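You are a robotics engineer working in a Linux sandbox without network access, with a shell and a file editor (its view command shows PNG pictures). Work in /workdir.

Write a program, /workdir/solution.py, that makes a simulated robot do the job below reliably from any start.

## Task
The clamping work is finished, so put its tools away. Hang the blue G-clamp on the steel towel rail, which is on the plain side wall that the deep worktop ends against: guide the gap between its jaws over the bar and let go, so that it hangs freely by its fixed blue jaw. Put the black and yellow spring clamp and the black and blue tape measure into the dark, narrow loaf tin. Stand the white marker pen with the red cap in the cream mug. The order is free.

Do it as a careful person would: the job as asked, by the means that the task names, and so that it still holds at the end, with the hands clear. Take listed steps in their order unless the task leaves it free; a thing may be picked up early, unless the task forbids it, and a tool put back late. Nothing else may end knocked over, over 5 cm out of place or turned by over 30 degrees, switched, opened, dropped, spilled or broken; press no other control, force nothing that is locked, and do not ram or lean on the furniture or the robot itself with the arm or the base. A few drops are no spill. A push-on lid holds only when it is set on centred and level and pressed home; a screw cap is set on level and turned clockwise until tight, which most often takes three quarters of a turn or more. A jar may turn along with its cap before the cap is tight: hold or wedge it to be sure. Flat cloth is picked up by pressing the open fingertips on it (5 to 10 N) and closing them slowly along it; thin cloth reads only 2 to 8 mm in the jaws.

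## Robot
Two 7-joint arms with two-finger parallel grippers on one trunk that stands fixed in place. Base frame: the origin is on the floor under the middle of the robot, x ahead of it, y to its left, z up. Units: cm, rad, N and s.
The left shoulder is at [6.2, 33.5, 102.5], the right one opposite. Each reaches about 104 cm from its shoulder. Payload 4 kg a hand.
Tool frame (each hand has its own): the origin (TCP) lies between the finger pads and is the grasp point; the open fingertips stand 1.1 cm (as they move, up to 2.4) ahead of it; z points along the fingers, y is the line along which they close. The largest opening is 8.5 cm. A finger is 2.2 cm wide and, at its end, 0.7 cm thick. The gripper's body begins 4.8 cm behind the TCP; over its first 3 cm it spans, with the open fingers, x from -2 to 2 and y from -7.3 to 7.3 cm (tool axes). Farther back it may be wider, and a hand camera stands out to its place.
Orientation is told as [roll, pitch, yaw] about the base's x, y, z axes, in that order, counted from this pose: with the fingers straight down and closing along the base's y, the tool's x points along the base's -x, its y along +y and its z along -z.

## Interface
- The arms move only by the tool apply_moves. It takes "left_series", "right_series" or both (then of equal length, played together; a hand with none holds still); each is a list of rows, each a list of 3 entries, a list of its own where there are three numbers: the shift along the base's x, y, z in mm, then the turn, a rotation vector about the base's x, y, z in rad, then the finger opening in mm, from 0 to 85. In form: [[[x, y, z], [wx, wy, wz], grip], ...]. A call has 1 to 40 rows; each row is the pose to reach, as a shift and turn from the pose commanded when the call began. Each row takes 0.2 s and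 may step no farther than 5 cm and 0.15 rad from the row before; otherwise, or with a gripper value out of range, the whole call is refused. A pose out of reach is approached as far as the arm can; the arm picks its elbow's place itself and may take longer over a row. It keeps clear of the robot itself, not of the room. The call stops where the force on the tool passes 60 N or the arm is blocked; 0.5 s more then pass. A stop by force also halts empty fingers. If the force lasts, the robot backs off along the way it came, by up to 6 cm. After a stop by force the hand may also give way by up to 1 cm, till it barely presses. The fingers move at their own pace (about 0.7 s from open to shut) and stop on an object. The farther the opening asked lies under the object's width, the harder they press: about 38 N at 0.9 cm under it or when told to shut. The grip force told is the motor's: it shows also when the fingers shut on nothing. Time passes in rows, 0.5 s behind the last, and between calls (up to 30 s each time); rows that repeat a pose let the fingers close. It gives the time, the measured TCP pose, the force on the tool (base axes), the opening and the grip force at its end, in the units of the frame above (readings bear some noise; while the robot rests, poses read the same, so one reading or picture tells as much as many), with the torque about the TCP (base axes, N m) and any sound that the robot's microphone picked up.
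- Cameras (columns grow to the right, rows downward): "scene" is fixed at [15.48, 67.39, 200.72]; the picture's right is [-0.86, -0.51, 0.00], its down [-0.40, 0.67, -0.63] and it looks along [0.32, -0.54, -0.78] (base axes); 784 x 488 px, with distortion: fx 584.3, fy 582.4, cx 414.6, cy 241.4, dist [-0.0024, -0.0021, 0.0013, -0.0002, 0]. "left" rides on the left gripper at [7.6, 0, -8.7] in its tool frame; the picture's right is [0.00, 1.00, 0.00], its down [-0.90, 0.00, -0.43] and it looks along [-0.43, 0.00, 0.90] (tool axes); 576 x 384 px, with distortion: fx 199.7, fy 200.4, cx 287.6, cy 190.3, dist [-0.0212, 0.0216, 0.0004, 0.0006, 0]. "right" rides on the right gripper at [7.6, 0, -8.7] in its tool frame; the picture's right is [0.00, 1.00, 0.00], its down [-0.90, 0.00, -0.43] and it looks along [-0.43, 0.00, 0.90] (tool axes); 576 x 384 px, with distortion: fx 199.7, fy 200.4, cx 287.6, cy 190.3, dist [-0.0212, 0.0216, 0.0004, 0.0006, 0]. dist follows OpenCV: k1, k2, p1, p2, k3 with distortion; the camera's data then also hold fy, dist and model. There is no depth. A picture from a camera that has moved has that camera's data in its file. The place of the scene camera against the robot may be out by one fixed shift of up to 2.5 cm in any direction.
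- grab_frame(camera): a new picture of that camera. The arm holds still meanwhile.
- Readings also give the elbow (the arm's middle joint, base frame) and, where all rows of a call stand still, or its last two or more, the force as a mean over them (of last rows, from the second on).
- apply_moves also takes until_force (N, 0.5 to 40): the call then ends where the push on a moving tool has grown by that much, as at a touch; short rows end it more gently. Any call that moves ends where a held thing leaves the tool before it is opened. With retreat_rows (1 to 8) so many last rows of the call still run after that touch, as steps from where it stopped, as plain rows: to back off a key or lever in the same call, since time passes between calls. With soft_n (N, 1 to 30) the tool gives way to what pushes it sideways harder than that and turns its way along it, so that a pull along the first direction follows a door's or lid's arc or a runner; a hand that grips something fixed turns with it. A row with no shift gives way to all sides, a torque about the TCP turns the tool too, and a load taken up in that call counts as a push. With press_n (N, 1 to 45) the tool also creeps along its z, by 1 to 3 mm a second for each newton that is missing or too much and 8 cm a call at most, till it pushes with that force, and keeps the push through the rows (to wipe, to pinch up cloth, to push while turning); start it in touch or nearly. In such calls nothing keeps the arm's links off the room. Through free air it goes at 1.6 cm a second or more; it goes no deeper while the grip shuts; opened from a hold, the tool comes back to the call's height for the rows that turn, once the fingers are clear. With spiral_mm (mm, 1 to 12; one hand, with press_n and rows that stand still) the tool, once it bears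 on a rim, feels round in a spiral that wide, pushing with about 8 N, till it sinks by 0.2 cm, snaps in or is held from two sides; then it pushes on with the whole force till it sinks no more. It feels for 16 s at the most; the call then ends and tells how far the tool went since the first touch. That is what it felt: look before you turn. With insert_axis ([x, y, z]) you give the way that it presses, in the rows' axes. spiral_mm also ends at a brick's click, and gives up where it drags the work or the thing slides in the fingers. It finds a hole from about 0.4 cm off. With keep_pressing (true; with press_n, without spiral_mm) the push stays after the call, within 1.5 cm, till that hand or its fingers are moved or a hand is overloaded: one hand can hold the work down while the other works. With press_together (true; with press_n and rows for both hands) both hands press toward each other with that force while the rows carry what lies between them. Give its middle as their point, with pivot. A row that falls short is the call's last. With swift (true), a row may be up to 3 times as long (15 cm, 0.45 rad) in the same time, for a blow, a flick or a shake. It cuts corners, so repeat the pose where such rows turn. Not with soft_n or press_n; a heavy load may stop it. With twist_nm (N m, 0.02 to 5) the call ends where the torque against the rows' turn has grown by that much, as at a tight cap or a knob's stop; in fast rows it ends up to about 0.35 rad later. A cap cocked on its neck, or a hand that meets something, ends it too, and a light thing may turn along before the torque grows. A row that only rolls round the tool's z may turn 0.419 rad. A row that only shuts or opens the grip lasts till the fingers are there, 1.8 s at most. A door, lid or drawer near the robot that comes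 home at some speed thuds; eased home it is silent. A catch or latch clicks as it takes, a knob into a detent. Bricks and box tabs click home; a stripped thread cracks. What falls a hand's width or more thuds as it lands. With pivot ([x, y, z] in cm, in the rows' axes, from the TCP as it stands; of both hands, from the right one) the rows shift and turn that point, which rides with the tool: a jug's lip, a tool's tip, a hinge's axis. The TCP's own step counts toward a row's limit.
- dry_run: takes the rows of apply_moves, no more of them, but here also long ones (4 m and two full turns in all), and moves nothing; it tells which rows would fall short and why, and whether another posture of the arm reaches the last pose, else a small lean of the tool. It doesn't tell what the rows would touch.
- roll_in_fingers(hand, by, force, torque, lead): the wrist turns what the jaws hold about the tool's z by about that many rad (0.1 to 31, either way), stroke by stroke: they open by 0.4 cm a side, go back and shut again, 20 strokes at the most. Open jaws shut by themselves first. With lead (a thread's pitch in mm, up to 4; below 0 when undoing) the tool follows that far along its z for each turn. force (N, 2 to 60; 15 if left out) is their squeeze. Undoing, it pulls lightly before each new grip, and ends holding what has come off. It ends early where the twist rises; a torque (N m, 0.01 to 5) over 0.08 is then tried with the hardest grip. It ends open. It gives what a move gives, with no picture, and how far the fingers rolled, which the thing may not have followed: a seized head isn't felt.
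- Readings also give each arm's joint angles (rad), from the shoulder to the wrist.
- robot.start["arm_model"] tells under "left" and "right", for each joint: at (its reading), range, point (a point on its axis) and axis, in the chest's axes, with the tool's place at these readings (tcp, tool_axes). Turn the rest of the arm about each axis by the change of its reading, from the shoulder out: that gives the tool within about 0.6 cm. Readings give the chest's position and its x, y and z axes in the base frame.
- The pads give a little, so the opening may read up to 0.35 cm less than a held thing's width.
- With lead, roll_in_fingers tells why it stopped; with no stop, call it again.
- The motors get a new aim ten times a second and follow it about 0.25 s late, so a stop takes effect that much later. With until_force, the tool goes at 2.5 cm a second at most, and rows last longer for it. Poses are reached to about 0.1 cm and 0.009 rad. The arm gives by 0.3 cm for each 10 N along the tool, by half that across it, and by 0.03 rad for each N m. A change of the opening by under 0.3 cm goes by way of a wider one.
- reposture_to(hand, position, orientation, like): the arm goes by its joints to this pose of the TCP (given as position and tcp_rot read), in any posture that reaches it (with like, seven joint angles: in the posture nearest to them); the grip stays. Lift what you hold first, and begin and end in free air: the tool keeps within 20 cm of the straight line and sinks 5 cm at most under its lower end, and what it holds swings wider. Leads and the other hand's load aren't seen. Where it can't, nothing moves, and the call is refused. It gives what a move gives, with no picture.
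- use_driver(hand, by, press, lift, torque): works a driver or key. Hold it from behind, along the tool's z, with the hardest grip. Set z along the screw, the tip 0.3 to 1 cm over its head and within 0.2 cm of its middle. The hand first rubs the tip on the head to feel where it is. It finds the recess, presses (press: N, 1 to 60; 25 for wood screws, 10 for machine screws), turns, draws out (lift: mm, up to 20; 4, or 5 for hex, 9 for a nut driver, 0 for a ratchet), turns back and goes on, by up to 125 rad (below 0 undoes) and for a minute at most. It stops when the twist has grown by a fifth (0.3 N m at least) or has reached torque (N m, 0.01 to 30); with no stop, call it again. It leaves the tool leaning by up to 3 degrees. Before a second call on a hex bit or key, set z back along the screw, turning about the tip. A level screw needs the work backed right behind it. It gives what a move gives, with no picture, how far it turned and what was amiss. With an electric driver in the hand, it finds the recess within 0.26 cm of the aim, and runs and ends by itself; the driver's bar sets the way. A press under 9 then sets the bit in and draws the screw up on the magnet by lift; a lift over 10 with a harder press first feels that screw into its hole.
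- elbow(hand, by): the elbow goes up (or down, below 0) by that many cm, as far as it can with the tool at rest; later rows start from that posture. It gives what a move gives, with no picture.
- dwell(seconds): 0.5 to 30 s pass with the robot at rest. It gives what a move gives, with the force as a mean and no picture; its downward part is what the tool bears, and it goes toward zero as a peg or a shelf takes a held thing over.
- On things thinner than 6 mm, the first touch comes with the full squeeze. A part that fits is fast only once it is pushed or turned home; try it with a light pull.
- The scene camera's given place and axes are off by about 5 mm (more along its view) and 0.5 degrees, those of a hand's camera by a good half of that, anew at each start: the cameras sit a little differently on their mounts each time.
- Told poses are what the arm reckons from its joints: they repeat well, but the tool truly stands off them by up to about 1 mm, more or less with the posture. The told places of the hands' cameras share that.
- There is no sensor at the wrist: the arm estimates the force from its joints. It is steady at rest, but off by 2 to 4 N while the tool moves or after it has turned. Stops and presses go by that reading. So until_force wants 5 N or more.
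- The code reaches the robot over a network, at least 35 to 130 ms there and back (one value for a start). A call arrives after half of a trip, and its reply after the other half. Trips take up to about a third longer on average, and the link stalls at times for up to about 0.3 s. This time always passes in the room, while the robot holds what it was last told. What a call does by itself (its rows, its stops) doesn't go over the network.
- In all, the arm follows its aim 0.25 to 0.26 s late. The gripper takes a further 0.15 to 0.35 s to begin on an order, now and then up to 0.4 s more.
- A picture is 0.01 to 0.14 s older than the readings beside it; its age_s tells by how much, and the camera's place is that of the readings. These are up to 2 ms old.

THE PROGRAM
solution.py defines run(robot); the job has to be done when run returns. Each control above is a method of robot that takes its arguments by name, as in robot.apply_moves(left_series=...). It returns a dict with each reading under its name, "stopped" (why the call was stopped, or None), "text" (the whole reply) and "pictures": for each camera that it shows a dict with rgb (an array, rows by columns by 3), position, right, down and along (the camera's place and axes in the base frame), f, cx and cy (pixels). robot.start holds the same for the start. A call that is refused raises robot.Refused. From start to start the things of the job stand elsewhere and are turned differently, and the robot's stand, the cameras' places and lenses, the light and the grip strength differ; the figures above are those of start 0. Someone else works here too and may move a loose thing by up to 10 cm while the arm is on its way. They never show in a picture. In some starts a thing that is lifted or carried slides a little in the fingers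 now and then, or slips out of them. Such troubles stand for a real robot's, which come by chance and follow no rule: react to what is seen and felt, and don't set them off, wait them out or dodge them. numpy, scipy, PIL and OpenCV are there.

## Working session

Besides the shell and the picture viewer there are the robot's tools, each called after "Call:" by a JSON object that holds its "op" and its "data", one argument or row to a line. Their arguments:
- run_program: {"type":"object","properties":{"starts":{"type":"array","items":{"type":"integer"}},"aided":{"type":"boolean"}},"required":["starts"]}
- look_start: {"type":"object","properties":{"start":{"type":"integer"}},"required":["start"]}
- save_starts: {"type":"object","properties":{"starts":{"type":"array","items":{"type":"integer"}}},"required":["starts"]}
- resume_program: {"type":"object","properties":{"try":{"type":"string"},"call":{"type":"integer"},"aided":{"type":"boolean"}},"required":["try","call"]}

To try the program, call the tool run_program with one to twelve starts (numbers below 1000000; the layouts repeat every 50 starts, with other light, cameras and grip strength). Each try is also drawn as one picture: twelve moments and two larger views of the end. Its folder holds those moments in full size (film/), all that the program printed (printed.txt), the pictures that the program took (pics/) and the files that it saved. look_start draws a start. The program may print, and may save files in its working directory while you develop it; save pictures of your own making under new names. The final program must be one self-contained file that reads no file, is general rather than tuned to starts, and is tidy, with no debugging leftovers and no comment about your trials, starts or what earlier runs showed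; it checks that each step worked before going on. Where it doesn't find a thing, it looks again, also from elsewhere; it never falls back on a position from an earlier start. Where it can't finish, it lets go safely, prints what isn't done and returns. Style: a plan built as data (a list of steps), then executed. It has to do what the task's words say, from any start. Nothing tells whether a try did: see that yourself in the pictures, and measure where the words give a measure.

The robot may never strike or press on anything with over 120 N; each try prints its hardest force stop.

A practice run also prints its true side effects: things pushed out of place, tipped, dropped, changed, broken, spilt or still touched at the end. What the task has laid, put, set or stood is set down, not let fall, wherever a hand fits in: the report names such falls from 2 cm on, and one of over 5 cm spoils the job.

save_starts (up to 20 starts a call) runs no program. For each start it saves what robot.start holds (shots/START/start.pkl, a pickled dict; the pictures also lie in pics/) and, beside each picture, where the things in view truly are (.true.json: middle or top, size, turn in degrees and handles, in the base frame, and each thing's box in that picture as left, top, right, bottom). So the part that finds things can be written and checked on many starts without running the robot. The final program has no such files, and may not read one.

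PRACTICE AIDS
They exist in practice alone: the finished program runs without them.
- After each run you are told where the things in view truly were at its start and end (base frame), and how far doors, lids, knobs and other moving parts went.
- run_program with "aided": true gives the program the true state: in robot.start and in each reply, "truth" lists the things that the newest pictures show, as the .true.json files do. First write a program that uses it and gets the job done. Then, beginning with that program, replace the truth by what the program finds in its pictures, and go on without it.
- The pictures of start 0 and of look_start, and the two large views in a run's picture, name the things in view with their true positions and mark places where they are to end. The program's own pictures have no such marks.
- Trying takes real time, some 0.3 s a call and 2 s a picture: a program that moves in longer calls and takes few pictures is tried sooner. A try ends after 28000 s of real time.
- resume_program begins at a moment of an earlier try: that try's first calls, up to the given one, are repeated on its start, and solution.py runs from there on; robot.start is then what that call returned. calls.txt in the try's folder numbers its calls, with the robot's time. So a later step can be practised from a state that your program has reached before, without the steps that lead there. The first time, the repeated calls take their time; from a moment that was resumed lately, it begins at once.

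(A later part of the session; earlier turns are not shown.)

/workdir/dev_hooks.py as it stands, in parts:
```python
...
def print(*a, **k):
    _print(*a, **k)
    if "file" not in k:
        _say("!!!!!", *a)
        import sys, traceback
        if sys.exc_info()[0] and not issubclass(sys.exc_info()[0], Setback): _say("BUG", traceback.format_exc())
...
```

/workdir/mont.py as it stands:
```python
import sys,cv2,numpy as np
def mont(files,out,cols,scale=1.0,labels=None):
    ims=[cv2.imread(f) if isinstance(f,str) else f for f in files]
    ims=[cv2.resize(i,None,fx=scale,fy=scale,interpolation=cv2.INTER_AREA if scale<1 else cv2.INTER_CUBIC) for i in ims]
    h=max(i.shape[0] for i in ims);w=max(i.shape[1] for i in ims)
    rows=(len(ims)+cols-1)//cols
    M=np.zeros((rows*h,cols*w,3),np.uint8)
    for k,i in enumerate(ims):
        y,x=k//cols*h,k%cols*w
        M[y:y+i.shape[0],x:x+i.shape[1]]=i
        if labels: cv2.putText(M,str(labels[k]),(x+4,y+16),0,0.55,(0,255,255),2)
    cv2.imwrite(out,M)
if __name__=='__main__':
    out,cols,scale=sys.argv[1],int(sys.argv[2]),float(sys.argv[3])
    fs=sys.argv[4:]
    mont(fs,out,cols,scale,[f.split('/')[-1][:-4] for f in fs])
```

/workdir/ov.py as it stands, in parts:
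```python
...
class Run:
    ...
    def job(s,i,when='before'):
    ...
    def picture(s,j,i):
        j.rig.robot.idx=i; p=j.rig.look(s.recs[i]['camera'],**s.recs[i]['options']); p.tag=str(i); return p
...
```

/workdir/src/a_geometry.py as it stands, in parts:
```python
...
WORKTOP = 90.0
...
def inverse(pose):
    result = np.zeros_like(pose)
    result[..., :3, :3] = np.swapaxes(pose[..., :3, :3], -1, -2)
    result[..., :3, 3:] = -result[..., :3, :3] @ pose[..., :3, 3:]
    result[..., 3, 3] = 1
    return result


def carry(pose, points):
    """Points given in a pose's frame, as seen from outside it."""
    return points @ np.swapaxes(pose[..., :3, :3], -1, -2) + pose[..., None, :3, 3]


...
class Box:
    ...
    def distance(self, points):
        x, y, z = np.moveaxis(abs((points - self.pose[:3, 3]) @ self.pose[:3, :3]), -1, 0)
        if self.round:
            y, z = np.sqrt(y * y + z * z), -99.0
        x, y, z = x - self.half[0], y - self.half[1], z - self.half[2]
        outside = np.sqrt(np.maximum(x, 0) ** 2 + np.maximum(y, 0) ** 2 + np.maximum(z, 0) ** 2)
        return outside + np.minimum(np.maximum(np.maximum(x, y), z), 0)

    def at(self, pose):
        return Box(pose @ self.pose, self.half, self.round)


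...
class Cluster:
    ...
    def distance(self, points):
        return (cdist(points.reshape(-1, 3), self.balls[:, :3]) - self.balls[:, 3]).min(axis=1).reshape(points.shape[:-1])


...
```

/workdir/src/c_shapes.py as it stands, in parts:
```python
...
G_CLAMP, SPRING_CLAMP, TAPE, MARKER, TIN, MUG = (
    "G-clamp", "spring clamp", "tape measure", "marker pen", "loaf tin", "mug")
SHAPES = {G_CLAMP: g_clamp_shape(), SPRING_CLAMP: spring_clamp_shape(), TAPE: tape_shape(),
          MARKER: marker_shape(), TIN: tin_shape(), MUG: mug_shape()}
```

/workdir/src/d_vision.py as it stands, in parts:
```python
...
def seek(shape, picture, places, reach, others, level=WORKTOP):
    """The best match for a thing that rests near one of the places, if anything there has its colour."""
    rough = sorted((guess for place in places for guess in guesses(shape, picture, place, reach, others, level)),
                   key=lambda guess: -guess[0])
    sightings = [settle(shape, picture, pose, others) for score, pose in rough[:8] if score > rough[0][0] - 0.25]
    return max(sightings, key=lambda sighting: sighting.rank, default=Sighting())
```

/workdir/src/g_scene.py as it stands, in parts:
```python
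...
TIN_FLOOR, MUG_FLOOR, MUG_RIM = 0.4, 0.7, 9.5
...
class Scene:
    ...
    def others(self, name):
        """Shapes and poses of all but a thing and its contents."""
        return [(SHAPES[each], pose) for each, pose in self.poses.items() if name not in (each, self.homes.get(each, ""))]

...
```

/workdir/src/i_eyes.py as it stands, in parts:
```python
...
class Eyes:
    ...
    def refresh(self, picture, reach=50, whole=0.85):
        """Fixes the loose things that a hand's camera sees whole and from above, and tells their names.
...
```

```bash
cd /workdir && rm -rf src_030 && cp -r src src_030 && cat tr.sh && cat ov.py && cat dev_hooks.py && cat src/d_vision.py
```

```text
#!/bin/bash
# tr.sh run [from] [to]
grep -v "viewpoint\|  spot\| look #\|scan #" $( [ -d runs/$1 ] && echo runs/$1 || echo runs/$1*)/trace.txt | awk -v a=${2:-0} -v b=${3:-9999} '$1>=a && $1<=b' | cut -c1-200 | awk '/repost/{n++; last=$0; next} {if(n){print last, "x" n; n=0} print}' | sed 's/  */ /g; s/apply_/mv/'
from lib import *
import os
class Run:
    def __init__(s,r):
        s.dir=sorted(glob.glob(f'/workdir/runs/{r}') or glob.glob(f'/workdir/runs/{r}*'))[-1]; s.recs=pickle.load(open(s.dir+'/recs.pkl','rb')); s.start=pickle.load(open(s.dir+'/start.pkl','rb'))
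        fs=sorted(f for f in os.listdir(s.dir+'/pics') if f.endswith('png') and not f.startswith('000'))
        fs.sort(key=lambda f:int(f.split('_')[0]))
        calls=[l.split() for l in open(s.dir+'/calls.txt')]
        by={}
        for f in fs: by.setdefault(int(f.split('_')[0]),[]).append(f)
        s.files=[]; k=0; keys=sorted(by)
        for rec in s.recs:
            while not (len(by[keys[k]])==1 and rec['camera'] in by[keys[k]][0] and s._near(by[keys[k]][0],rec)): k+=1
            s.files.append(s.dir+'/pics/'+by[keys[k]][0]); k+=1
    def _near(s,f,rec):
        if rec['camera']=='scene': return True
        c=json.load(open(s.dir+'/pics/'+f[:-4]+'.json')); return np.linalg.norm((toolpose(rec['before']['readings'],rec['camera'])@CAMERA_IN_TOOL)[:3,3]-c['position'])<1.5
    def data(s,i):
        c=pic(s.files[i])
        return c
    def job(s,i,when='before'):
        st=s.recs[i][when]; me=s
        class R:
            Refused=RuntimeError; start=s.start; idx=i
            def grab_frame(r,camera): return {'pictures':{camera:me.data(r.idx)}}
        j=Job(R()); j.rig.readings.update(st['readings']); j.scene.poses=dict(st['poses']); j.scene.last_seen=dict(st['poses']); j.scene.taken_from=dict(st['poses']); j.scene.homes=dict(st['homes']); j.rig.scene_shift=st['shift']
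        if st['rail'] is not None: j.scene.set_rail(st['rail'])
        j.rig.loads={h:Load(n,P.copy(),st.get('bites',{}).get(h,0.8)) for h,(n,P) in st['loads'].items()}
        for h,l in j.rig.loads.items(): j.scene.taken_from.setdefault(l.name,None)
        return j
    def picture(s,j,i):
        j.rig.robot.idx=i; p=j.rig.look(s.recs[i]['camera'],**s.recs[i]['options']); p.tag=str(i); return p
    def draw(s,i,extra=(),k=1,plain=False):
        rec=s.recs[i]; c=s.data(i); items=[]
        if rec['camera']=='scene': c['position']=c['position']+rec['before']['shift']
        nxt=i
        while nxt+1<len(s.recs) and s.recs[nxt+1]['before']['readings']['time_s']==rec['before']['readings']['time_s'] and s.recs[nxt+1]['camera']!=rec['camera'] and nxt==i: nxt+=1
        for st,col in ((rec['before'],(0,0,255)),(s.recs[nxt].get('after',rec['before']),(0,255,0))):
            if plain: break
            items+=[(n,P,col) for n,P in st['poses'].items()]
            items+=[(n,toolpose(rec['before']['readings'],h)@P,col) for h,(n,P) in st['loads'].items() if h in rec['before']['loads']]
        im=overlay(c,items+list(extra),k)
        R=rec.get('after',rec['before'])['rail']
        if R is not None and not plain:
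            W=carry(R,RAIL_LINE); W=W[(W-c['position'])@c['along']>2]
            for u,v in np.clip(proj(c,W),-999,2999): cv2.circle(im,(int(u*k),int(v*k)),2,(0,255,255),-1)
        cv2.putText(im,'%d%s'%(i,rec['camera'][0]),(4,18),0,.6,(255,255,255),2); return cv2.resize(im,(576*k,384*k))
def sheet(ims,cols=3,out='view/o.png'):
    ims=list(ims); ims+=[0*ims[0]]*(-len(ims)%cols); cv2.imwrite(out,np.vstack([np.hstack(ims[i:i+cols]) for i in range(0,len(ims),cols)]))
if __name__=='__main__':
    r=Run(sys.argv[1]); ids=list(map(int,sys.argv[2:])); sheet([r.draw(i) for i in ids],3 if len(ids)>4 else 2)


# ===== development hooks (not part of the final program) =====
import pickle as _pickle, time as _time, functools as _ft
np.set_printoptions(precision=2, suppress=True, linewidth=200)
_D = dict(n=0, log=open("trace.txt", "w"), recs=[], job=None)
def _say(*a):
    t = _D["job"].rig.readings.get("time_s", 0) if _D["job"] else 0
    print("%6.1f" % t, "%3d" % _time.process_time(), *a, file=_D["log"], flush=True)
def _ps(P):
    return "None" if P is None else "(%.1f %.1f %.1f y%d)" % (*P[:3, 3], np.degrees(yaw_of(P)))
def _ss(s):
    return "%s m%.2f v%.2f o%.2f" % (_ps(s.pose), s.match, s.visible, s.outline)
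def _hook(cls, name, after=None, before=None):
    f = getattr(cls, name)
    @_ft.wraps(f)
    def g(self, *a, **k):
        if before: before(self, *a, **k)
        r = f(self, *a, **k)
        try:
            if after: after(self, r, *a, **k)
        except Exception as e: _say("hook error", name, repr(e))
        return r
    setattr(cls, name, g)
def _state(job):
    return dict(poses=dict(job.scene.poses), homes=dict(job.scene.homes), rail=job.scene.rail, shift=job.rig.scene_shift.copy(),
                loads={h: (l.name, l.pose.copy()) for h, l in job.rig.loads.items()}, bites={h: l.bite for h, l in job.rig.loads.items()},
                readings={k: v for k, v in job.rig.readings.items() if k not in ("pictures", "arm_model", "text")})
def _dump():
    _pickle.dump(_D["recs"], open("recs.pkl", "wb"))
def _looked(rig, picture, camera, **k):
    if _D["recs"]: _D["recs"][-1]["after"] = _state(_D["job"])
    picture.tag = "#%d%s" % (len(_D["recs"]), camera[0])
    _D["recs"].append(dict(camera=camera, before=_state(_D["job"]), options=k, truth=_D.get("truth")))
    _say("look", picture.tag, picture.eye.round(0)); _dump()
class _Spy:
    def __init__(s, robot): s._r = robot
    def __getattr__(s, n): return getattr(s._r, n)
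    def reposture_to(s, **k):
        try: return s._r.reposture_to(**k)
        except s._r.Refused:
            rig = _D["job"].rig; _say("REFUSED", k["hand"], "from", rig.joints(k["hand"]).tolist(), "to", np.round(k["like"], 2).tolist(), "other", rig.joints(other(k["hand"])).tolist()); raise
    def dwell(s, **k):
        _say("   dwell after:", (_D["job"].rig.readings.get("stopped") or "")[:200]); return s._r.dwell(**k)
    def grab_frame(s, **k):
        r = s._r.grab_frame(**k); _D["truth"] = r.get("truth"); return r
_hook(Job, "__init__", before=lambda s, robot: None, after=lambda s, r, robot: (_D.update(job=s), _pickle.dump({k: v for k, v in robot.start.items() if k != "pictures"}, open("start.pkl", "wb"))))
_hook(Rig, "look", _looked)
def _called(rig, r, control, **k):
    h = k.get("hand") or ("left" if "left_series" in k else "right")
    _say("  ", control[:6], h[0], _ps(rig.tool(h)), "w%.2f/%d" % (rig.opening(h), rig.readings[h + "_gripper_force"]), "F", rig.force(h).round(0), (rig.readings.get("stopped") or "")[:90],
         rig.readings.get("sound") or rig.readings.get("sounds") or "")
_hook(Rig, "_call", _called)
_hook(Eyes, "spot", lambda e, r, name, p, *a: _say("   spot", p.tag, name, _ss(r), "d%.2f" % (displacement(SHAPES[name], e.scene.poses[name], r.pose))))
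_hook(Eyes, "scan", lambda e, r, p, pl: _say("   scan", p.tag, *[n[:2] + _ps(P) for n, P in e.scene.poses.items()]))
_hook(Eyes, "confirm", lambda e, r, name, ps, t: _say("   confirm", *[p.tag for p in ps], name, r))
def _hold(G):
    g = inverse(G); return "at%s z%s y%s" % ((g[:3, 3] + 1.5 * g[:3, 2]).round(1), g[:3, 2].round(2), g[:3, 1].round(2))
_hook(Eyes, "fit_load", lambda e, r, h, ps: _say("   fit_load", *[p.tag for p in ps], "d%.2f" % displacement(SHAPES[e.rig.loads[h].name], _D["was"], e.rig.loads[h].pose), _hold(e.rig.loads[h].pose)), before=lambda e, h, ps: _D.update(was=e.rig.loads[h].pose))
_hook(Eyes, "add_rail_view", lambda e, r, p, afresh: _say("   rail", p.tag, r, _ps(e.scene.rail), max(_D.pop("sups", [[0]]), key=sum)))
_hook(Eyes, "at_home", lambda e, r, n, h, p: _say("   at_home", p.tag, n, r, _ps(e.scene.poses.get(n)), _D.get("judged")))
_hook(Patch, "judge", lambda s, r, pose: _D.update(judged=_ss(r)))
_fr = fit_rail
def fit_rail(views, pose):
    r = _fr(views, pose); _D.setdefault("sups", []).append(np.round(r[1], 2)); return r
def _st(s):
    return "None" if not s else "%s c%.1f lean%d w%.1f" % (s.hand, s.cost, np.degrees(np.arccos(np.clip(-s.keys[min(3, len(s.keys) - 1)][2, 2], -1, 1))), s.width)
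_hook(Planner, "pick", lambda p, r, n, *a: _say("PICK", n, _st(r[0]), _hold(r[1].pose), 'bite%.2f' % r[1].bite))
_hook(Planner, "place", lambda p, r, h, home, *a: _say("PLACE", home, _st(r), _ps(r.keys[3] @ p.rig.loads[h].pose) if r else ""))
_hook(Planner, "handover", lambda p, r, *a, **k: _say("HANDOVER", _hold(r[2].pose) if r else None))
_hook(Planner, "viewpoint", lambda p, r, h, *a, **k: _say("   viewpoint", h, _st(r)))
_hook(Job, "carry_out", before=lambda j, step: _say("=====", step.title), after=lambda j, r, step: _say("=====", r))
_print = print
def print(*a, **k):
    _print(*a, **k)
    if "file" not in k:
        _say("!!!!!", *a)
        import sys, traceback
        if sys.exc_info()[0] and not issubclass(sys.exc_info()[0], Setback): _say("BUG", traceback.format_exc())
_run = run
def run(robot):
    try:
        _run(_Spy(robot))
    finally:
        if _D["recs"]: _D["recs"][-1]["after"] = _state(_D["job"])
        _dump()
        _print("sim time %.0f" % _D["job"].rig.readings["time_s"], "pictures", len(_D["recs"]))


# ------------------------------------------------------------------- vision

COLOUR_WEIGHTS = {"blue": 1.0, "yellow": 1.0, "red": 1.0, "red-dot": 1.0, "cream": 1.0,
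                  "dark": 0.6, "hollow": 0.6, "shaded": 0.5, "steel": 0.4, "white": 0.3}


class Picture:
    """A camera picture as hue and lightness, with the distance at which the robot blocks each pixel."""

    def __init__(self, data, robot_balls):
        self.eye = np.array(data["position"], float)
        self.axes = np.array([data["right"], data["down"], data["along"]], float).T
        self.focal = np.array([data["f"], data.get("fy", data["f"])])
        self.centre = np.array([data["cx"], data["cy"]])
        self.lens = data.get("dist", np.zeros(5))
        logs = np.log(cv2.GaussianBlur(np.asarray(data["rgb"], np.float32), (0, 0), 0.7) + 6)
        self.light = logs.mean(axis=2)
        hue = logs[..., :2] - logs[..., 1:]
        hue -= np.median(hue[self.light > np.median(self.light)], axis=0)
        self.cover = self._cover(robot_balls)
        self.layers = np.dstack([hue, self.light, self.cover])

    def _cover(self, balls):
        rows, columns = self.light.shape
        rays = self.rays(np.dstack(np.meshgrid(np.arange(1.5, columns, 4), np.arange(1.5, rows, 4))))
        cover = np.full(rays.shape[:2], 999, np.float32)
        for centre, radius in zip(balls[:, :3] - self.eye, balls[:, 3]):
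            distance = np.linalg.norm(centre)
            if distance > radius + 2:
                hit = rays @ centre > np.sqrt(distance ** 2 - radius ** 2)
                cover[hit] = np.minimum(cover[hit], distance - radius)
        return cv2.resize(cover, (columns, rows), interpolation=cv2.INTER_NEAREST)

    def rays(self, pixels):
        plane = (pixels - self.centre) / self.focal
        return unit(plane @ self.axes[:, :2].T + self.axes[:, 2])

    def pixels(self, points):
        local = ((points - self.eye) @ self.axes).astype(np.float32)
        depth = np.maximum(local[..., 2], 1e-3)
        x, y = np.clip(local[..., 0] / depth, -3, 3), np.clip(local[..., 1] / depth, -3, 3)
        k1, k2, p1, p2, k3 = map(float, self.lens)
        r = np.minimum(x * x + y * y, 3.5)
        scale = 1 + r * (k1 + r * (k2 + r * k3))
        u = (x * scale + 2 * p1 * x * y + p2 * (r + 2 * x * x)) * float(self.focal[0]) + float(self.centre[0])
        v = (y * scale + 2 * p2 * x * y + p1 * (r + 2 * y * y)) * float(self.focal[1]) + float(self.centre[1])
        return np.where(local[..., 2] > 1, u, np.float32(-9)), v

    def sample(self, layers, points):
        """The layers' values where a grid of points appears; zero outside the picture."""
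        return cv2.remap(layers, *self.pixels(points), cv2.INTER_LINEAR)


def colour_maps(reddish, yellowish, light, glint, sparkle):
    """How surely each pixel shows each colour, from 0 to 1.

    light is relative to the wider surroundings and glint to the nearest ones; sparkle is fine contrast.
    """
    blue = ramp(-yellowish - 0.5 * reddish, 0.10, 0.30)
    yellow = ramp(yellowish - np.maximum(reddish - 0.2, 0), 0.20, 0.50)
    red = ramp(reddish - 0.7 * np.maximum(yellowish, 0), 0.15, 0.50)
    cream = ramp(yellowish, 0.03, 0.11) * ramp(reddish - 0.4 * yellowish, 0.14, 0.06)
    plain = 1 - np.maximum(np.maximum(blue, yellow), red)
    dark = plain * ramp(light, -0.35, -0.85)
    return {"blue": blue, "yellow": yellow, "red": red, "red-dot": red, "cream": cream,
            "shaded": cream * ramp(light, -0.15, -0.5), "dark": dark, "hollow": dark,
            "white": plain * ramp(glint, 0.0, 0.08), "steel": plain * ramp(sparkle, 0.015, 0.06)}


@dataclass
class Sighting:
    """match: how well the visible share of the thing has its colours; outline: how well its edges fit."""
    pose: np.ndarray = None
    match: float = 0.0
    visible: float = 0.0
    outline: float = 0.0

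    @property
    def merit(self):
        return self.match * self.visible + min(self.match, 0.15) * (1 - self.visible)

    @property
    def rank(self):
        return self.merit + self.outline


class Patch:
    """The part of a picture that falls on a square plane, made ready to compare with one shape."""

    def __init__(self, picture, shape, plane, half, scale, others):
        self.shape, self.plane, self.scale, self.middle = shape, plane, scale, int(half * scale)
        self.to_plane = inverse(plane)
        self.eye = carry(self.to_plane, picture.eye[None])[0]
        self.offsets = np.arange(-self.middle, self.middle + 1) / scale
        points = plane[:3, 3] + self.offsets[None, :, None] * plane[:3, 0] + self.offsets[:, None, None] * plane[:3, 1]
        reddish, yellowish, light, cover = np.moveaxis(picture.sample(picture.layers, points), -1, 0)
        free = cover > np.linalg.norm(points - picture.eye, axis=-1) + 3
        light = np.where(free, light - np.percentile(light[free], 75), 0) if free.any() else 0 * light
        maps = colour_maps(reddish, yellowish, light, light - self._blur(light, 1.2),
                           self._blur(abs(light - self._blur(light, 0.4)), 0.25))
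        shown = np.dstack([maps[colour] for colour in shape.colours]).astype(np.float32)
        telling = np.array([COLOUR_WEIGHTS[colour] == 1 for colour in shape.colours])
        self.known = free[..., None] | (telling & (shown > 0.5))
        for neighbour, pose in others:
            outline = cv2.dilate(self.draw(pose, neighbour).max(axis=2), np.ones((3, 3))) > 0
            nearer = np.linalg.norm(pose[:3, 3] - picture.eye) < np.linalg.norm(plane[:3, 3] - picture.eye) + 4
            if nearer and not (neighbour.walls and neighbour.parts[0].box.at(pose).distance(plane[:3, 3]) < 0):
                self.known[outline] &= telling & (shown[outline] > 0.5)
            self.known[outline] &= [colour.replace("hollow", "dark") not in neighbour.colours for colour in shape.colours]
        self.shown = np.where(self.known, shown, 0).astype(np.float32)
        self.weights = np.array([COLOUR_WEIGHTS[colour] for colour in shape.colours], np.float32)
        by_light = [colour in ("dark", "hollow") for colour in shape.colours]
        relief = (np.where(by_light, -3 * light[..., None], self.shown) * self.known).astype(np.float32)
        relief -= self._blur(relief, 0.6) / np.maximum(self._blur(self.known.astype(np.float32), 0.6), 1e-3)
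        self.gain = (self.known * self.weights * (self.shown - 0.5 + relief)).astype(np.float32)

    def _blur(self, layers, width):
        return cv2.GaussianBlur(layers, (0, 0), width * self.scale).reshape(layers.shape)

    def draw(self, pose, shape=None):
        """One layer for each of the shape's colours, set where the camera would see it."""
        shape, local = shape or self.shape, self.to_plane @ pose
        rays = carry(local, shape.corners) - self.eye
        reach = abs(self.eye[2]) / np.maximum(-np.sign(self.eye[2]) * rays[:, 2], 0.5)
        spots = (((self.eye[:2] + rays[:, :2] * reach[:, None]) * self.scale + self.middle) * 16).astype(np.int32)
        canvas = np.zeros((len(self.offsets), len(self.offsets), len(shape.colours)), np.float32)
        for i in np.argsort(-np.linalg.norm(carry(local, shape.middles) - self.eye, axis=1)):
            hull = cv2.convexHull(spots[shape.spans[i]:shape.spans[i + 1]])
            cv2.fillConvexPoly(canvas, hull, shape.paints[i], shift=4)
        return canvas

    def fit(self, pose):
        """Area by which the picture bears a pose out."""
        return float(np.vdot(self.draw(pose), self.gain)) / self.scale ** 2

    def _ring(self, canvas):
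        layer = canvas[..., self.shape.colours.index(self.shape.key)]
        inner, outer = (cv2.dilate(layer, cv2.getStructuringElement(cv2.MORPH_ELLIPSE, (size, size)))
                        for size in (2 * int(width * self.scale) + 1 for width in (0.8, 2.8)))
        return outer - inner

    def judge(self, pose):
        """The sighting of the thing at a pose."""
        canvas, key = self.draw(pose), self.shape.colours.index(self.shape.key)
        visible = (canvas * self.known).sum(axis=(0, 1))
        matched = (canvas * self.shown).sum(axis=(0, 1)) / (visible + 0.1 * self.scale ** 2)
        ring = self._ring(canvas) * self.known[..., key]
        spill = (ring * self.shown[..., key]).sum() / (ring.sum() + 1)
        match = min(matched[key], np.average(matched, weights=self.weights * (visible > 0) + 1e-6)) - spill
        areas = canvas.sum(axis=(0, 1)) + 1
        return Sighting(pose, match, np.average(visible / areas, weights=self.weights),
                        np.vdot(canvas, self.gain) / (areas @ self.weights))

    def sweep(self, pose):
        """A rough match for the pose shifted to each pixel of the plane."""
        canvas, key = self.draw(pose), self.shape.colours.index(self.shape.key)
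        ring = self._ring(canvas)
        areas = canvas.sum(axis=(0, 1))
        weights = self.weights * (areas > 3 * self.scale ** 2)
        stencil = canvas / (areas + 1) * weights / (weights.sum() + 0.01)
        stencil[..., key] -= ring / (ring.sum() + 1)
        rows, columns = np.nonzero(stencil.any(axis=2))
        top, left = rows.min(initial=self.middle), columns.min(initial=self.middle)
        stencil = stencil[top:rows.max(initial=self.middle) + 1, left:columns.max(initial=self.middle) + 1]
        shown = np.where(self.known, self.shown, np.float32(0.25))
        return sum(cv2.filter2D(shown[..., i], -1, stencil[..., i], anchor=(int(self.middle - left), int(self.middle - top)))
                   for i in range(len(self.weights)))


def polish(score, pose, frame, freedoms, step=0.7, lever=6.0):
    """Climbs to the best pose nearby; freedoms index the frame's three shifts and three turns."""
    def moved(amounts):
        motion = np.zeros(6)
        motion[freedoms] = amounts
        change = shift(motion[:3])
        change[:3, :3] = cv2.Rodrigues(motion[3:] / lever)[0]
        return frame @ change @ inverse(frame) @ pose

    best = np.zeros(len(freedoms))
    for size in (step, -step / 2):
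        simplex = best + size * np.eye(len(best) + 1, len(best), -1)
        best = minimize(lambda amounts: -score(moved(amounts)), best, method="Nelder-Mead",
                        options={"initial_simplex": simplex, "xatol": 0.06, "fatol": np.inf}).x
    return moved(best)


def close_patch(picture, shape, poses, others):
    """A patch that faces the camera and takes in the thing at a pose, or at each of several."""
    places = carry(poses, shape.centre[None]).reshape(-1, 3)
    middle = places.mean(axis=0)
    half = shape.radius + 4 + np.linalg.norm(places - middle, axis=1).max()
    return Patch(picture, shape, facing(middle, middle - picture.eye, picture.axes[:, 0]), half, min(5.0, 100 / half), others)


def settle(shape, picture, pose, others):
    """Fits a thing that rests on a level surface near a given pose."""
    patch = close_patch(picture, shape, pose, others)
    return patch.judge(polish(patch.fit, pose, shift(pose[:3, 3]), [0, 1, 5]))


def prop_up(shape, picture, sighting, others):
    """The sighting, or a clearly better one in which the thing leans on something, its lowest corner on the worktop."""
    if sighting.visible < 0.5:
        return sighting
    middle = carry(sighting.pose, shape.centre[None])[0]
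    patch, sight = close_patch(picture, shape, sighting.pose, others), unit(picture.eye - middle)

    def grounded(pose):
        return shift(sight * (WORKTOP - carry(pose, shape.corners)[:, 2].min()) / max(sight[2], 0.3)) @ pose

    def score(pose):
        return patch.fit(grounded(pose)) - 2 * np.linalg.norm(pose[2, :3] - sighting.pose[2, :3]) ** 2

    seeds = about(middle, 0.35 * np.array([0 * X, X, -X, Y, -Y])) @ sighting.pose
    best = patch.judge(grounded(max((polish(score, seed, shift(middle), [0, 1, 3, 4, 5]) for seed in seeds), key=score)))
    return best if best.rank > sighting.rank + 0.06 and np.linalg.norm((best.pose - sighting.pose)[2, :3]) > 0.25 else sighting


def guesses(shape, picture, place, reach, others, level):
    """Rough matches (score, pose) for a thing that rests within reach of a place."""
    plane = shift(place[0], place[1], level + carry(shape.rests[0], shape.centre[None])[0, 2])
    patch = Patch(picture, shape, plane, reach + shape.radius + 3, min(2.5, 22 / shape.radius), others)
    if patch.shown[..., shape.colours.index(shape.key)].max() < 0.5:
        return
    yaws = np.radians(np.arange(0, 180 if shape.symmetric else 360, 12))
    poses = np.array([flat(place[0], place[1], yaw, level) @ rest for rest in shape.rests for yaw in yaws])
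    scores = np.array([patch.sweep(pose) for pose in poses])
    xs, ys = np.meshgrid(patch.offsets, patch.offsets)
    scores[:, np.maximum(abs(xs), abs(ys)) > reach] = -9
    for _ in range(5):
        index, row, column = np.unravel_index(scores.argmax(), scores.shape)
        x, y = xs[row, column], ys[row, column]
        yield scores[index, row, column], shift(x, y, 0) @ poses[index]
        alike = apart(poses, poses[index])[1] < 0.7
        scores[alike[:, None, None] & (np.hypot(xs - x, ys - y) < shape.radius / 2)] = -9


def seek(shape, picture, places, reach, others, level=WORKTOP):
    """The best match for a thing that rests near one of the places, if anything there has its colour."""
    rough = sorted((guess for place in places for guess in guesses(shape, picture, place, reach, others, level)),
                   key=lambda guess: -guess[0])
    sightings = [settle(shape, picture, pose, others) for score, pose in rough[:8] if score > rough[0][0] - 0.25]
    return max(sightings, key=lambda sighting: sighting.rank, default=Sighting())
```

```bash
cd /workdir && grep -h "at_home" runs/0{24,25,26,27,28,29,30}*/trace.txt | grep -i "spring\|tape" | awk '{print $4,$5,$6,$7,$8,$9,$10,$11,$12,$13,$14,$15,$16,$17,$18}' | head -120; grep -n "at_home\|!!!!!" runs/030_start63/trace.txt
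```

```text
#35l spring clamp True (54.8 43.7 91.7 y-36) (54.8 43.7 91.7 y-36) m0.96 v0.62 o0.27
#46l tape measure True (60.9 35.5 93.7 y-132) (61.7 35.8 92.1 y53) m0.48 v0.58 o0.06
#22l spring clamp True (64.4 32.6 91.7 y138) (66.2 36.0 91.7 y173) m0.27 v0.65 o0.00
#31r tape measure True (60.4 41.7 92.1 y-25) (56.1 40.6 93.7 y15) m0.29 v0.62 o-0.00
#23l spring clamp False None (85.0 0.7 91.7 y-83) m0.31 v0.73 o-0.08   
#24l spring clamp False None (85.0 0.4 91.7 y-84) m0.31 v0.70 o-0.07   
#39l spring clamp True (92.2 11.8 91.7 y89) (91.9 11.1 91.7 y-125) m0.45 v0.62 o0.03
#50l tape measure True (90.4 2.1 93.7 y-3) (89.4 5.5 93.7 y-38) m0.51 v0.47 o0.09
#22r spring clamp True (74.5 -2.7 91.7 y85) (74.5 -2.7 91.7 y85) m0.95 v0.62 o0.26
#30l tape measure True (72.3 4.1 93.7 y75) (72.1 4.9 92.1 y-56) m0.52 v0.61 o0.08
#28l spring clamp True (51.0 62.1 91.7 y131) (58.1 53.9 91.7 y-47) m0.75 v0.62 o0.20
#37l tape measure True (58.2 53.7 93.7 y-136) (58.0 53.6 92.1 y48) m0.50 v0.62 o0.06
#25l spring clamp True (75.4 27.2 91.7 y80) (69.5 29.3 91.7 y66) m0.32 v0.45 o0.02
#34l tape measure True (74.4 16.3 93.7 y-1) (78.1 16.4 93.7 y-178) m0.25 v0.60 o0.04
#27r spring clamp True (74.6 -2.8 91.7 y84) (74.6 -2.8 91.7 y84) m0.95 v0.62 o0.26
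#36r tape measure True (72.8 6.1 93.7 y-175) (69.1 5.1 93.7 y25) m0.33 v0.66 o0.08
#27l spring clamp True (50.1 60.9 91.7 y131) (57.4 52.6 91.7 y-47) m0.76 v0.62 o0.19
#35l tape measure True (57.5 52.7 93.7 y46) (58.8 56.2 93.7 y-86) m0.60 v0.58 o0.13
#22l spring clamp True (57.1 40.2 91.7 y-48) (49.9 48.5 91.7 y129) m0.45 v0.64 o0.17
#30l tape measure True (51.3 46.9 93.7 y136) (51.1 49.9 93.7 y-126) m0.33 v0.62 o0.02
#30l spring clamp True (91.0 11.7 91.7 y81) (90.6 10.7 91.7 y-131) m0.44 v0.60 o0.02
#39l tape measure True (90.1 1.4 93.7 y0) (89.7 3.6 92.1 y-162) m0.53 v0.54 o0.10
#31l spring clamp True (40.7 57.6 91.7 y-43) (38.9 54.0 91.7 y-9) m0.34 v0.60 o0.03
#41l tape measure True (45.1 51.5 93.7 y-54) (43.1 54.0 93.7 y-79) m0.68 v0.43 o0.10
#33l spring clamp True (91.9 12.2 91.7 y87) (95.5 13.9 91.7 y-83) m0.75 v0.22 o0.06
#45l tape measure True (89.8 15.3 93.7 y155) (87.4 14.5 93.7 y65) m0.66 v0.58 o0.13
#30l spring clamp True (44.5 54.8 91.7 y-38) (35.9 61.5 91.7 y141) m0.44 v0.65 o0.15
#39l tape measure True (37.7 59.7 93.7 y-48) (37.2 60.1 92.1 y-163) m0.39 v0.59 o-0.00
#24l spring clamp True (63.8 33.0 91.7 y-47) (56.8 41.2 91.7 y130) m0.48 v0.60 o0.21
#32l tape measure True (58.0 40.3 93.7 y139) (58.0 40.1 92.1 y-44) m0.36 v0.57 o-0.01
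#22l spring clamp True (64.4 32.4 91.7 y-47) (57.3 41.3 91.7 y125) m0.43 v0.63 o0.16
#30l tape measure True (56.6 40.0 93.7 y-136) (57.2 40.1 93.7 y-7) m0.52 v0.62 o0.09
#26l spring clamp True (91.6 22.2 91.7 y84) (90.6 11.4 91.7 y-95) m0.42 v0.62 o0.16
#35l tape measure True (89.0 12.3 93.7 y157) (90.2 11.4 92.1 y-21) m0.39 v0.62 o0.02
#22l spring clamp True (65.7 40.4 91.7 y-41) (57.3 47.5 91.7 y139) m0.46 v0.63 o0.18
#30l tape measure True (58.1 46.3 93.7 y47) (57.8 47.1 92.1 y129) m0.43 v0.62 o0.05
#31l spring clamp True (54.6 44.0 91.7 y-41) (46.4 51.2 91.7 y137) m0.57 v0.64 o0.07
#40l tape measure True (60.2 36.4 93.7 y-149) (59.1 37.3 93.7 y-100) m0.65 v0.52 o0.13
#37l spring clamp True (64.5 25.5 91.7 y-49) (65.0 29.0 91.7 y-155) m0.18 v0.65 o-0.05
#52l tape measure True (57.9 39.6 93.7 y138) (57.8 39.4 92.1 y-32) m0.34 v0.62 o-0.03
#22l spring clamp True (65.0 32.8 91.7 y137) (64.9 32.5 91.7 y-3) m0.41 v0.62 o0.01
#31r tape measure True (59.4 40.2 92.1 y-22) (59.2 40.0 92.1 y67) m0.59 v0.57 o0.14
#33l spring clamp True (69.5 42.6 91.7 y-38) (61.1 49.2 91.7 y140) m0.50 v0.73 o0.02
#42l tape measure True (75.1 34.6 93.7 y-136) (74.8 34.3 92.1 y129) m0.49 v0.59 o0.07
#28l spring clamp True (67.8 44.9 91.7 y133) (75.4 36.7 91.7 y-47) m0.76 v0.62 o0.19
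#36l tape measure True (75.3 36.4 93.7 y41) (75.5 35.8 92.1 y-45) m0.38 v0.62 o-0.02
#21l spring clamp True (57.8 39.6 91.7 y-45) (60.5 42.5 91.7 y134) m0.46 v0.62 o0.05
#29l tape measure True (51.1 47.1 93.7 y46) (51.6 45.9 93.7 y11) m0.50 v0.62 o0.08
90:  99.9  40 !!!!! hang the G-clamp on the towel rail: the G-clamp left the fingers
122: 144.8  55 !!!!! hang the G-clamp on the towel rail: the G-clamp left the fingers
157: 193.4  71 !!!!! hang the G-clamp on the towel rail: the G-clamp left the fingers
211: 265.0  91 !!!!! hang the G-clamp on the towel rail: the right hand has no way to the towel rail in this grasp
279: 375.8 138 !!!!! put the spring clamp into the loaf tin: the spring clamp left the fingers
290: 384.9 141    at_home #37l spring clamp True (64.5 25.5 91.7 y-49) (65.0 29.0 91.7 y-155) m0.18 v0.65 o-0.05
306: 406.7 151 !!!!! put the tape measure into the loaf tin: the tape measure is no longer where it was
349: 457.6 170 !!!!! put the tape measure into the loaf tin: the loaf tin is no longer where it was
393: 504.7 183    at_home #52l tape measure True (57.9 39.6 93.7 y138) (57.8 39.4 92.1 y-32) m0.34 v0.62 o-0.03
449: 564.9 189    at_home #62l marker pen True (29.8 57.6 96.3 y105) (29.8 57.6 96.3 y105) m0.81 v0.53 o0.72
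484: 607.0 199 !!!!! hang the G-clamp on the towel rail: the G-clamp left the fingers
574: 729.7 219    at_home #79r G-clamp True (73.3 -66.6 102.5 y-42) (73.3 -66.6 102.5 y-42) m0.82 v1.00 o0.48
581: 739.1 219 !!!!! All the tools are put away.
```

```bash
cd /workdir && python3 ov.py 030_start63 34 35 36 37
```

```text
(no output)
```

View /workdir/view/o.png

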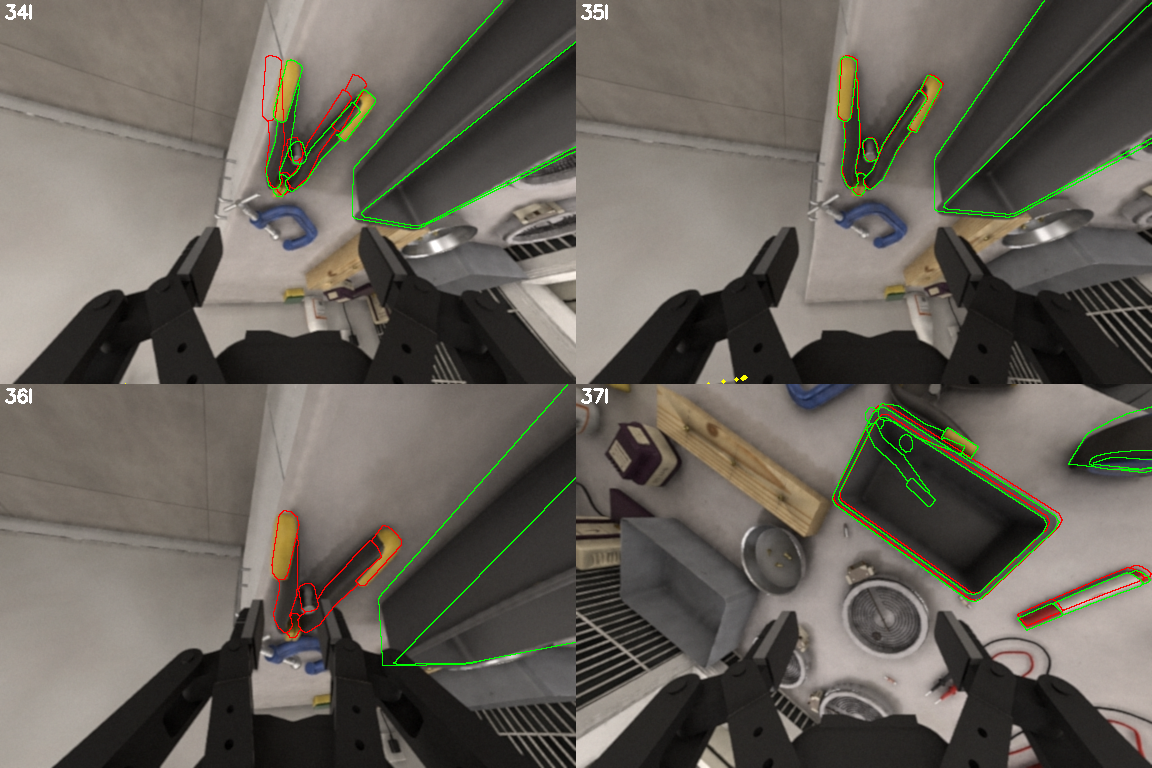

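```bash
cd /workdir && cat lib.py | head -30 && cat > tin2.py <<'EOF'
from ov import *
import re
for d in sorted(glob.glob('runs/02[4-9]*')+glob.glob('runs/030*')):
    if not os.path.exists(d+'/recs.pkl'): continue
    L=[re.search(r'at_home #(\d+)\w (spring clamp|tape measure) (\w+)',l) for l in open(d+'/trace.txt')]
    L=[m for m in L if m]
    if not L: continue
    r=Run(os.path.basename(d))
    for m in L:
        i,name=int(m[1]),m[2]
        j=r.job(i); p=r.picture(j,i); j.eyes.refresh(p)
        sh=SHAPES[name]
        s=seek(sh,p,[j.scene.poses[TIN][:2,3]],10,j.eyes.others(name),WORKTOP+TIN_FLOOR)
        box=SHAPES[TIN].parts[0].box.at(j.scene.poses[TIN])
        loc=carry(inverse(j.scene.poses[TIN])@s.pose,sh.middles)
        print(d[5:],i,name[:4],m[3],'merit %.2f match %.2f'%(s.merit,s.match),'out %.1f %.1f'%(abs(loc[:,0]).max()-12.35,abs(loc[:,1]).max()-6.4), 'box %.1f'%box.distance(carry(s.pose,sh.middles)).max(),flush=True)
EOF
python3 tin2.py
```

```text
import glob,time,sys
for f in sorted(glob.glob('/workdir/src/*.py')): exec(compile(open(f).read(),f,'exec'))
from dev import *
from mont import mont
np.set_printoptions(precision=2,suppress=True,linewidth=200)
def toolpose(d,h):
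    P=shift(d[h+'_position']); P[:3,:3]=Rotation.from_euler('xyz',d[h+'_tcp_rot']).as_matrix(); return P@FINGERS_DOWN
def arms_of(d): return {h:Arm(d['arm_model'][h],np.array(d['chest position'])) for h in HANDS}
def balls_of(d,arms): return np.vstack([np.vstack([arms[h].balls(np.array(d[h+'_joint angles'])),carry_balls(toolpose(d,h),hand_outline(d[h+'_gripper_width']))]) for h in HANDS])
def overlay(c,items,k=2,cover=None):
    c=dict(c); c.update(f=c['f']*k,fy=c['fy']*k,cx=c['cx']*k+(k-1)/2,cy=c['cy']*k+(k-1)/2); im=cv2.resize(c['rgb'][...,::-1],None,fx=k,fy=k,interpolation=cv2.INTER_CUBIC)
    for n,P,col in items:
        S=SHAPES[n]; L=np.zeros(im.shape[:2],np.uint8); W=carry(P,S.corners)
        if ((W-c['position'])@c['along']).min()<1: continue
        uv=np.clip(proj(c,W),-5000,5000); dep=np.linalg.norm(carry(P,S.middles)-c['position'],axis=1)
        for i in np.argsort(-dep):
            cl=S.parts[i].colour
            cv2.fillConvexPoly(L,cv2.convexHull((uv[S.spans[i]:S.spans[i+1]]*16).astype(np.int32)),1+S.colours.index(cl.split()[-1]) if cl else 9,shift=4)
        im[cv2.morphologyEx(L,cv2.MORPH_GRADIENT,np.ones((2,2)))>0]=col
    if cover is not None:
        L=cv2.resize((cover<900).astype(np.uint8),im.shape[1::-1],interpolation=0); im[cv2.morphologyEx(L,cv2.MORPH_GRADIENT,np.ones((2,2)))>0]=(255,0,255)
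    return im
def perr(n,P,Q):
    a=np.degrees(apart(P,Q)[1])
    if SHAPES[n].symmetric: a=min(a,180-a)
    return P[:2,3]-Q[:2,3],a
028_start10 35 spri True merit 0.65 match 0.96 out -3.7 -2.6 box -1.7
028_start10 46 tape True merit 0.61 match 0.90 out -3.0 -3.5 box -0.4
028_start17 22 spri True merit 0.62 match 0.91 out -4.1 -2.5 box -1.7
028_start17 31 tape True merit 0.41 match 0.56 out -5.6 -3.6 box -0.3
028_start2 23 spri False merit 0.47 match 0.60 out 3.6 7.1 box 7.6
028_start2 24 spri False merit 0.50 match 0.61 out 3.4 6.2 box 7.1
028_start2 39 spri True merit 0.54 match 0.78 out -3.8 0.0 box 0.0
028_start2 50 tape True merit 0.63 match 0.93 out -2.8 -3.8 box -0.4
028_start21 22 spri True merit 0.65 match 0.95 out -3.9 -2.5 box -1.7
028_start21 30 tape True merit 0.46 match 0.65 out -5.6 -2.7 box -0.4
028_start24 28 spri True merit 0.64 match 0.94 out -2.8 -2.3 box -1.7
028_start24 37 tape True merit 0.60 match 0.88 out -2.2 -4.8 box -0.4
028_start3 25 spri True merit 0.65 match 0.95 out -3.8 -2.2 box -1.7
028_start3 34 tape True merit 0.65 match 0.96 out -2.0 -4.1 box -0.4
028_start30 27 spri True merit 0.65 match 0.95 out -4.0 -2.5 box -1.7
028_start30 36 tape True merit 0.56 match 0.85 out -4.2 -3.4 box -0.4
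028_start35 27 spri True merit 0.65 match 0.95 out -2.8 -2.2 box -1.7
028_start35 35 tape True merit 0.61 match 0.89 out -2.4 -4.9 box -0.4
028_start36 22 spri True merit 0.64 match 0.94 out -4.0 -2.3 box -1.7
028_start36 30 tape True merit 0.57 match 0.82 out -3.5 -3.9 box -0.4
028_start52 30 spri True merit 0.63 match 0.94 out -4.1 -2.1 box -1.7
028_start52 39 tape True merit 0.65 match 0.96 out -1.8 -4.1 box -0.4
028_start7 31 spri True merit 0.66 match 0.96 out -4.5 -2.5 box -1.7
028_start7 41 tape True merit 0.47 match 0.72 out -5.3 -3.7 box -0.4
030_start102 33 spri True merit 0.53 match 0.76 out -4.3 -0.8 box -0.8
030_start102 45 tape True merit 0.52 match 0.77 out -6.2 -4.8 box -0.4
030_start107 30 spri True merit 0.65 match 0.95 out -4.3 -2.2 box -1.7
030_start107 39 tape True merit 0.56 match 0.82 out -5.6 -4.5 box -0.4
030_start131 24 spri True merit 0.64 match 0.94 out -3.9 -2.2 box -1.7
030_start131 32 tape True merit 0.44 match 0.62 out -3.2 -4.2 box -0.4
030_start37 22 spri True merit 0.66 match 0.96 out -3.0 -2.3 box -1.7
030_start37 30 tape True merit 0.59 match 0.85 out -2.7 -3.3 box -0.4
030_start50 26 spri True merit 0.61 match 0.89 out -3.7 -1.0 box -1.0
030_start50 35 tape True merit 0.51 match 0.73 out -2.7 -4.0 box -0.4
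030_start51 22 spri True merit 0.64 match 0.94 out -3.1 -2.3 box -1.7
030_start51 30 tape True merit 0.62 match 0.91 out -3.7 -4.9 box -0.4
030_start55 31 spri True merit 0.66 match 0.96 out -4.0 -2.5 box -1.7
030_start55 40 tape True merit 0.61 match 0.90 out -3.7 -4.3 box -0.4
030_start63 37 spri True merit 0.27 match 0.33 out 1.9 2.4 box 2.4
030_start63 52 tape True merit 0.43 match 0.59 out -3.5 -4.5 box -0.4
030_start67 22 spri True merit 0.62 match 0.90 out -4.5 -2.5 box -1.7
030_start67 31 tape True merit 0.48 match 0.70 out -5.8 -4.9 box -0.3
030_start70 33 spri True merit 0.65 match 0.96 out -3.9 -2.4 box -1.7
030_start70 42 tape True merit 0.60 match 0.87 out -3.4 -3.2 box -0.4
030_start83 28 spri True merit 0.66 match 0.97 out -2.6 -2.4 box -1.7
030_start83 36 tape True merit 0.63 match 0.92 out -2.6 -4.6 box -0.4
030_start86 21 spri True merit 0.65 match 0.95 out -2.8 -2.5 box -1.7
030_start86 29 tape True merit 0.63 match 0.92 out -3.5 -4.9 box -0.4
```

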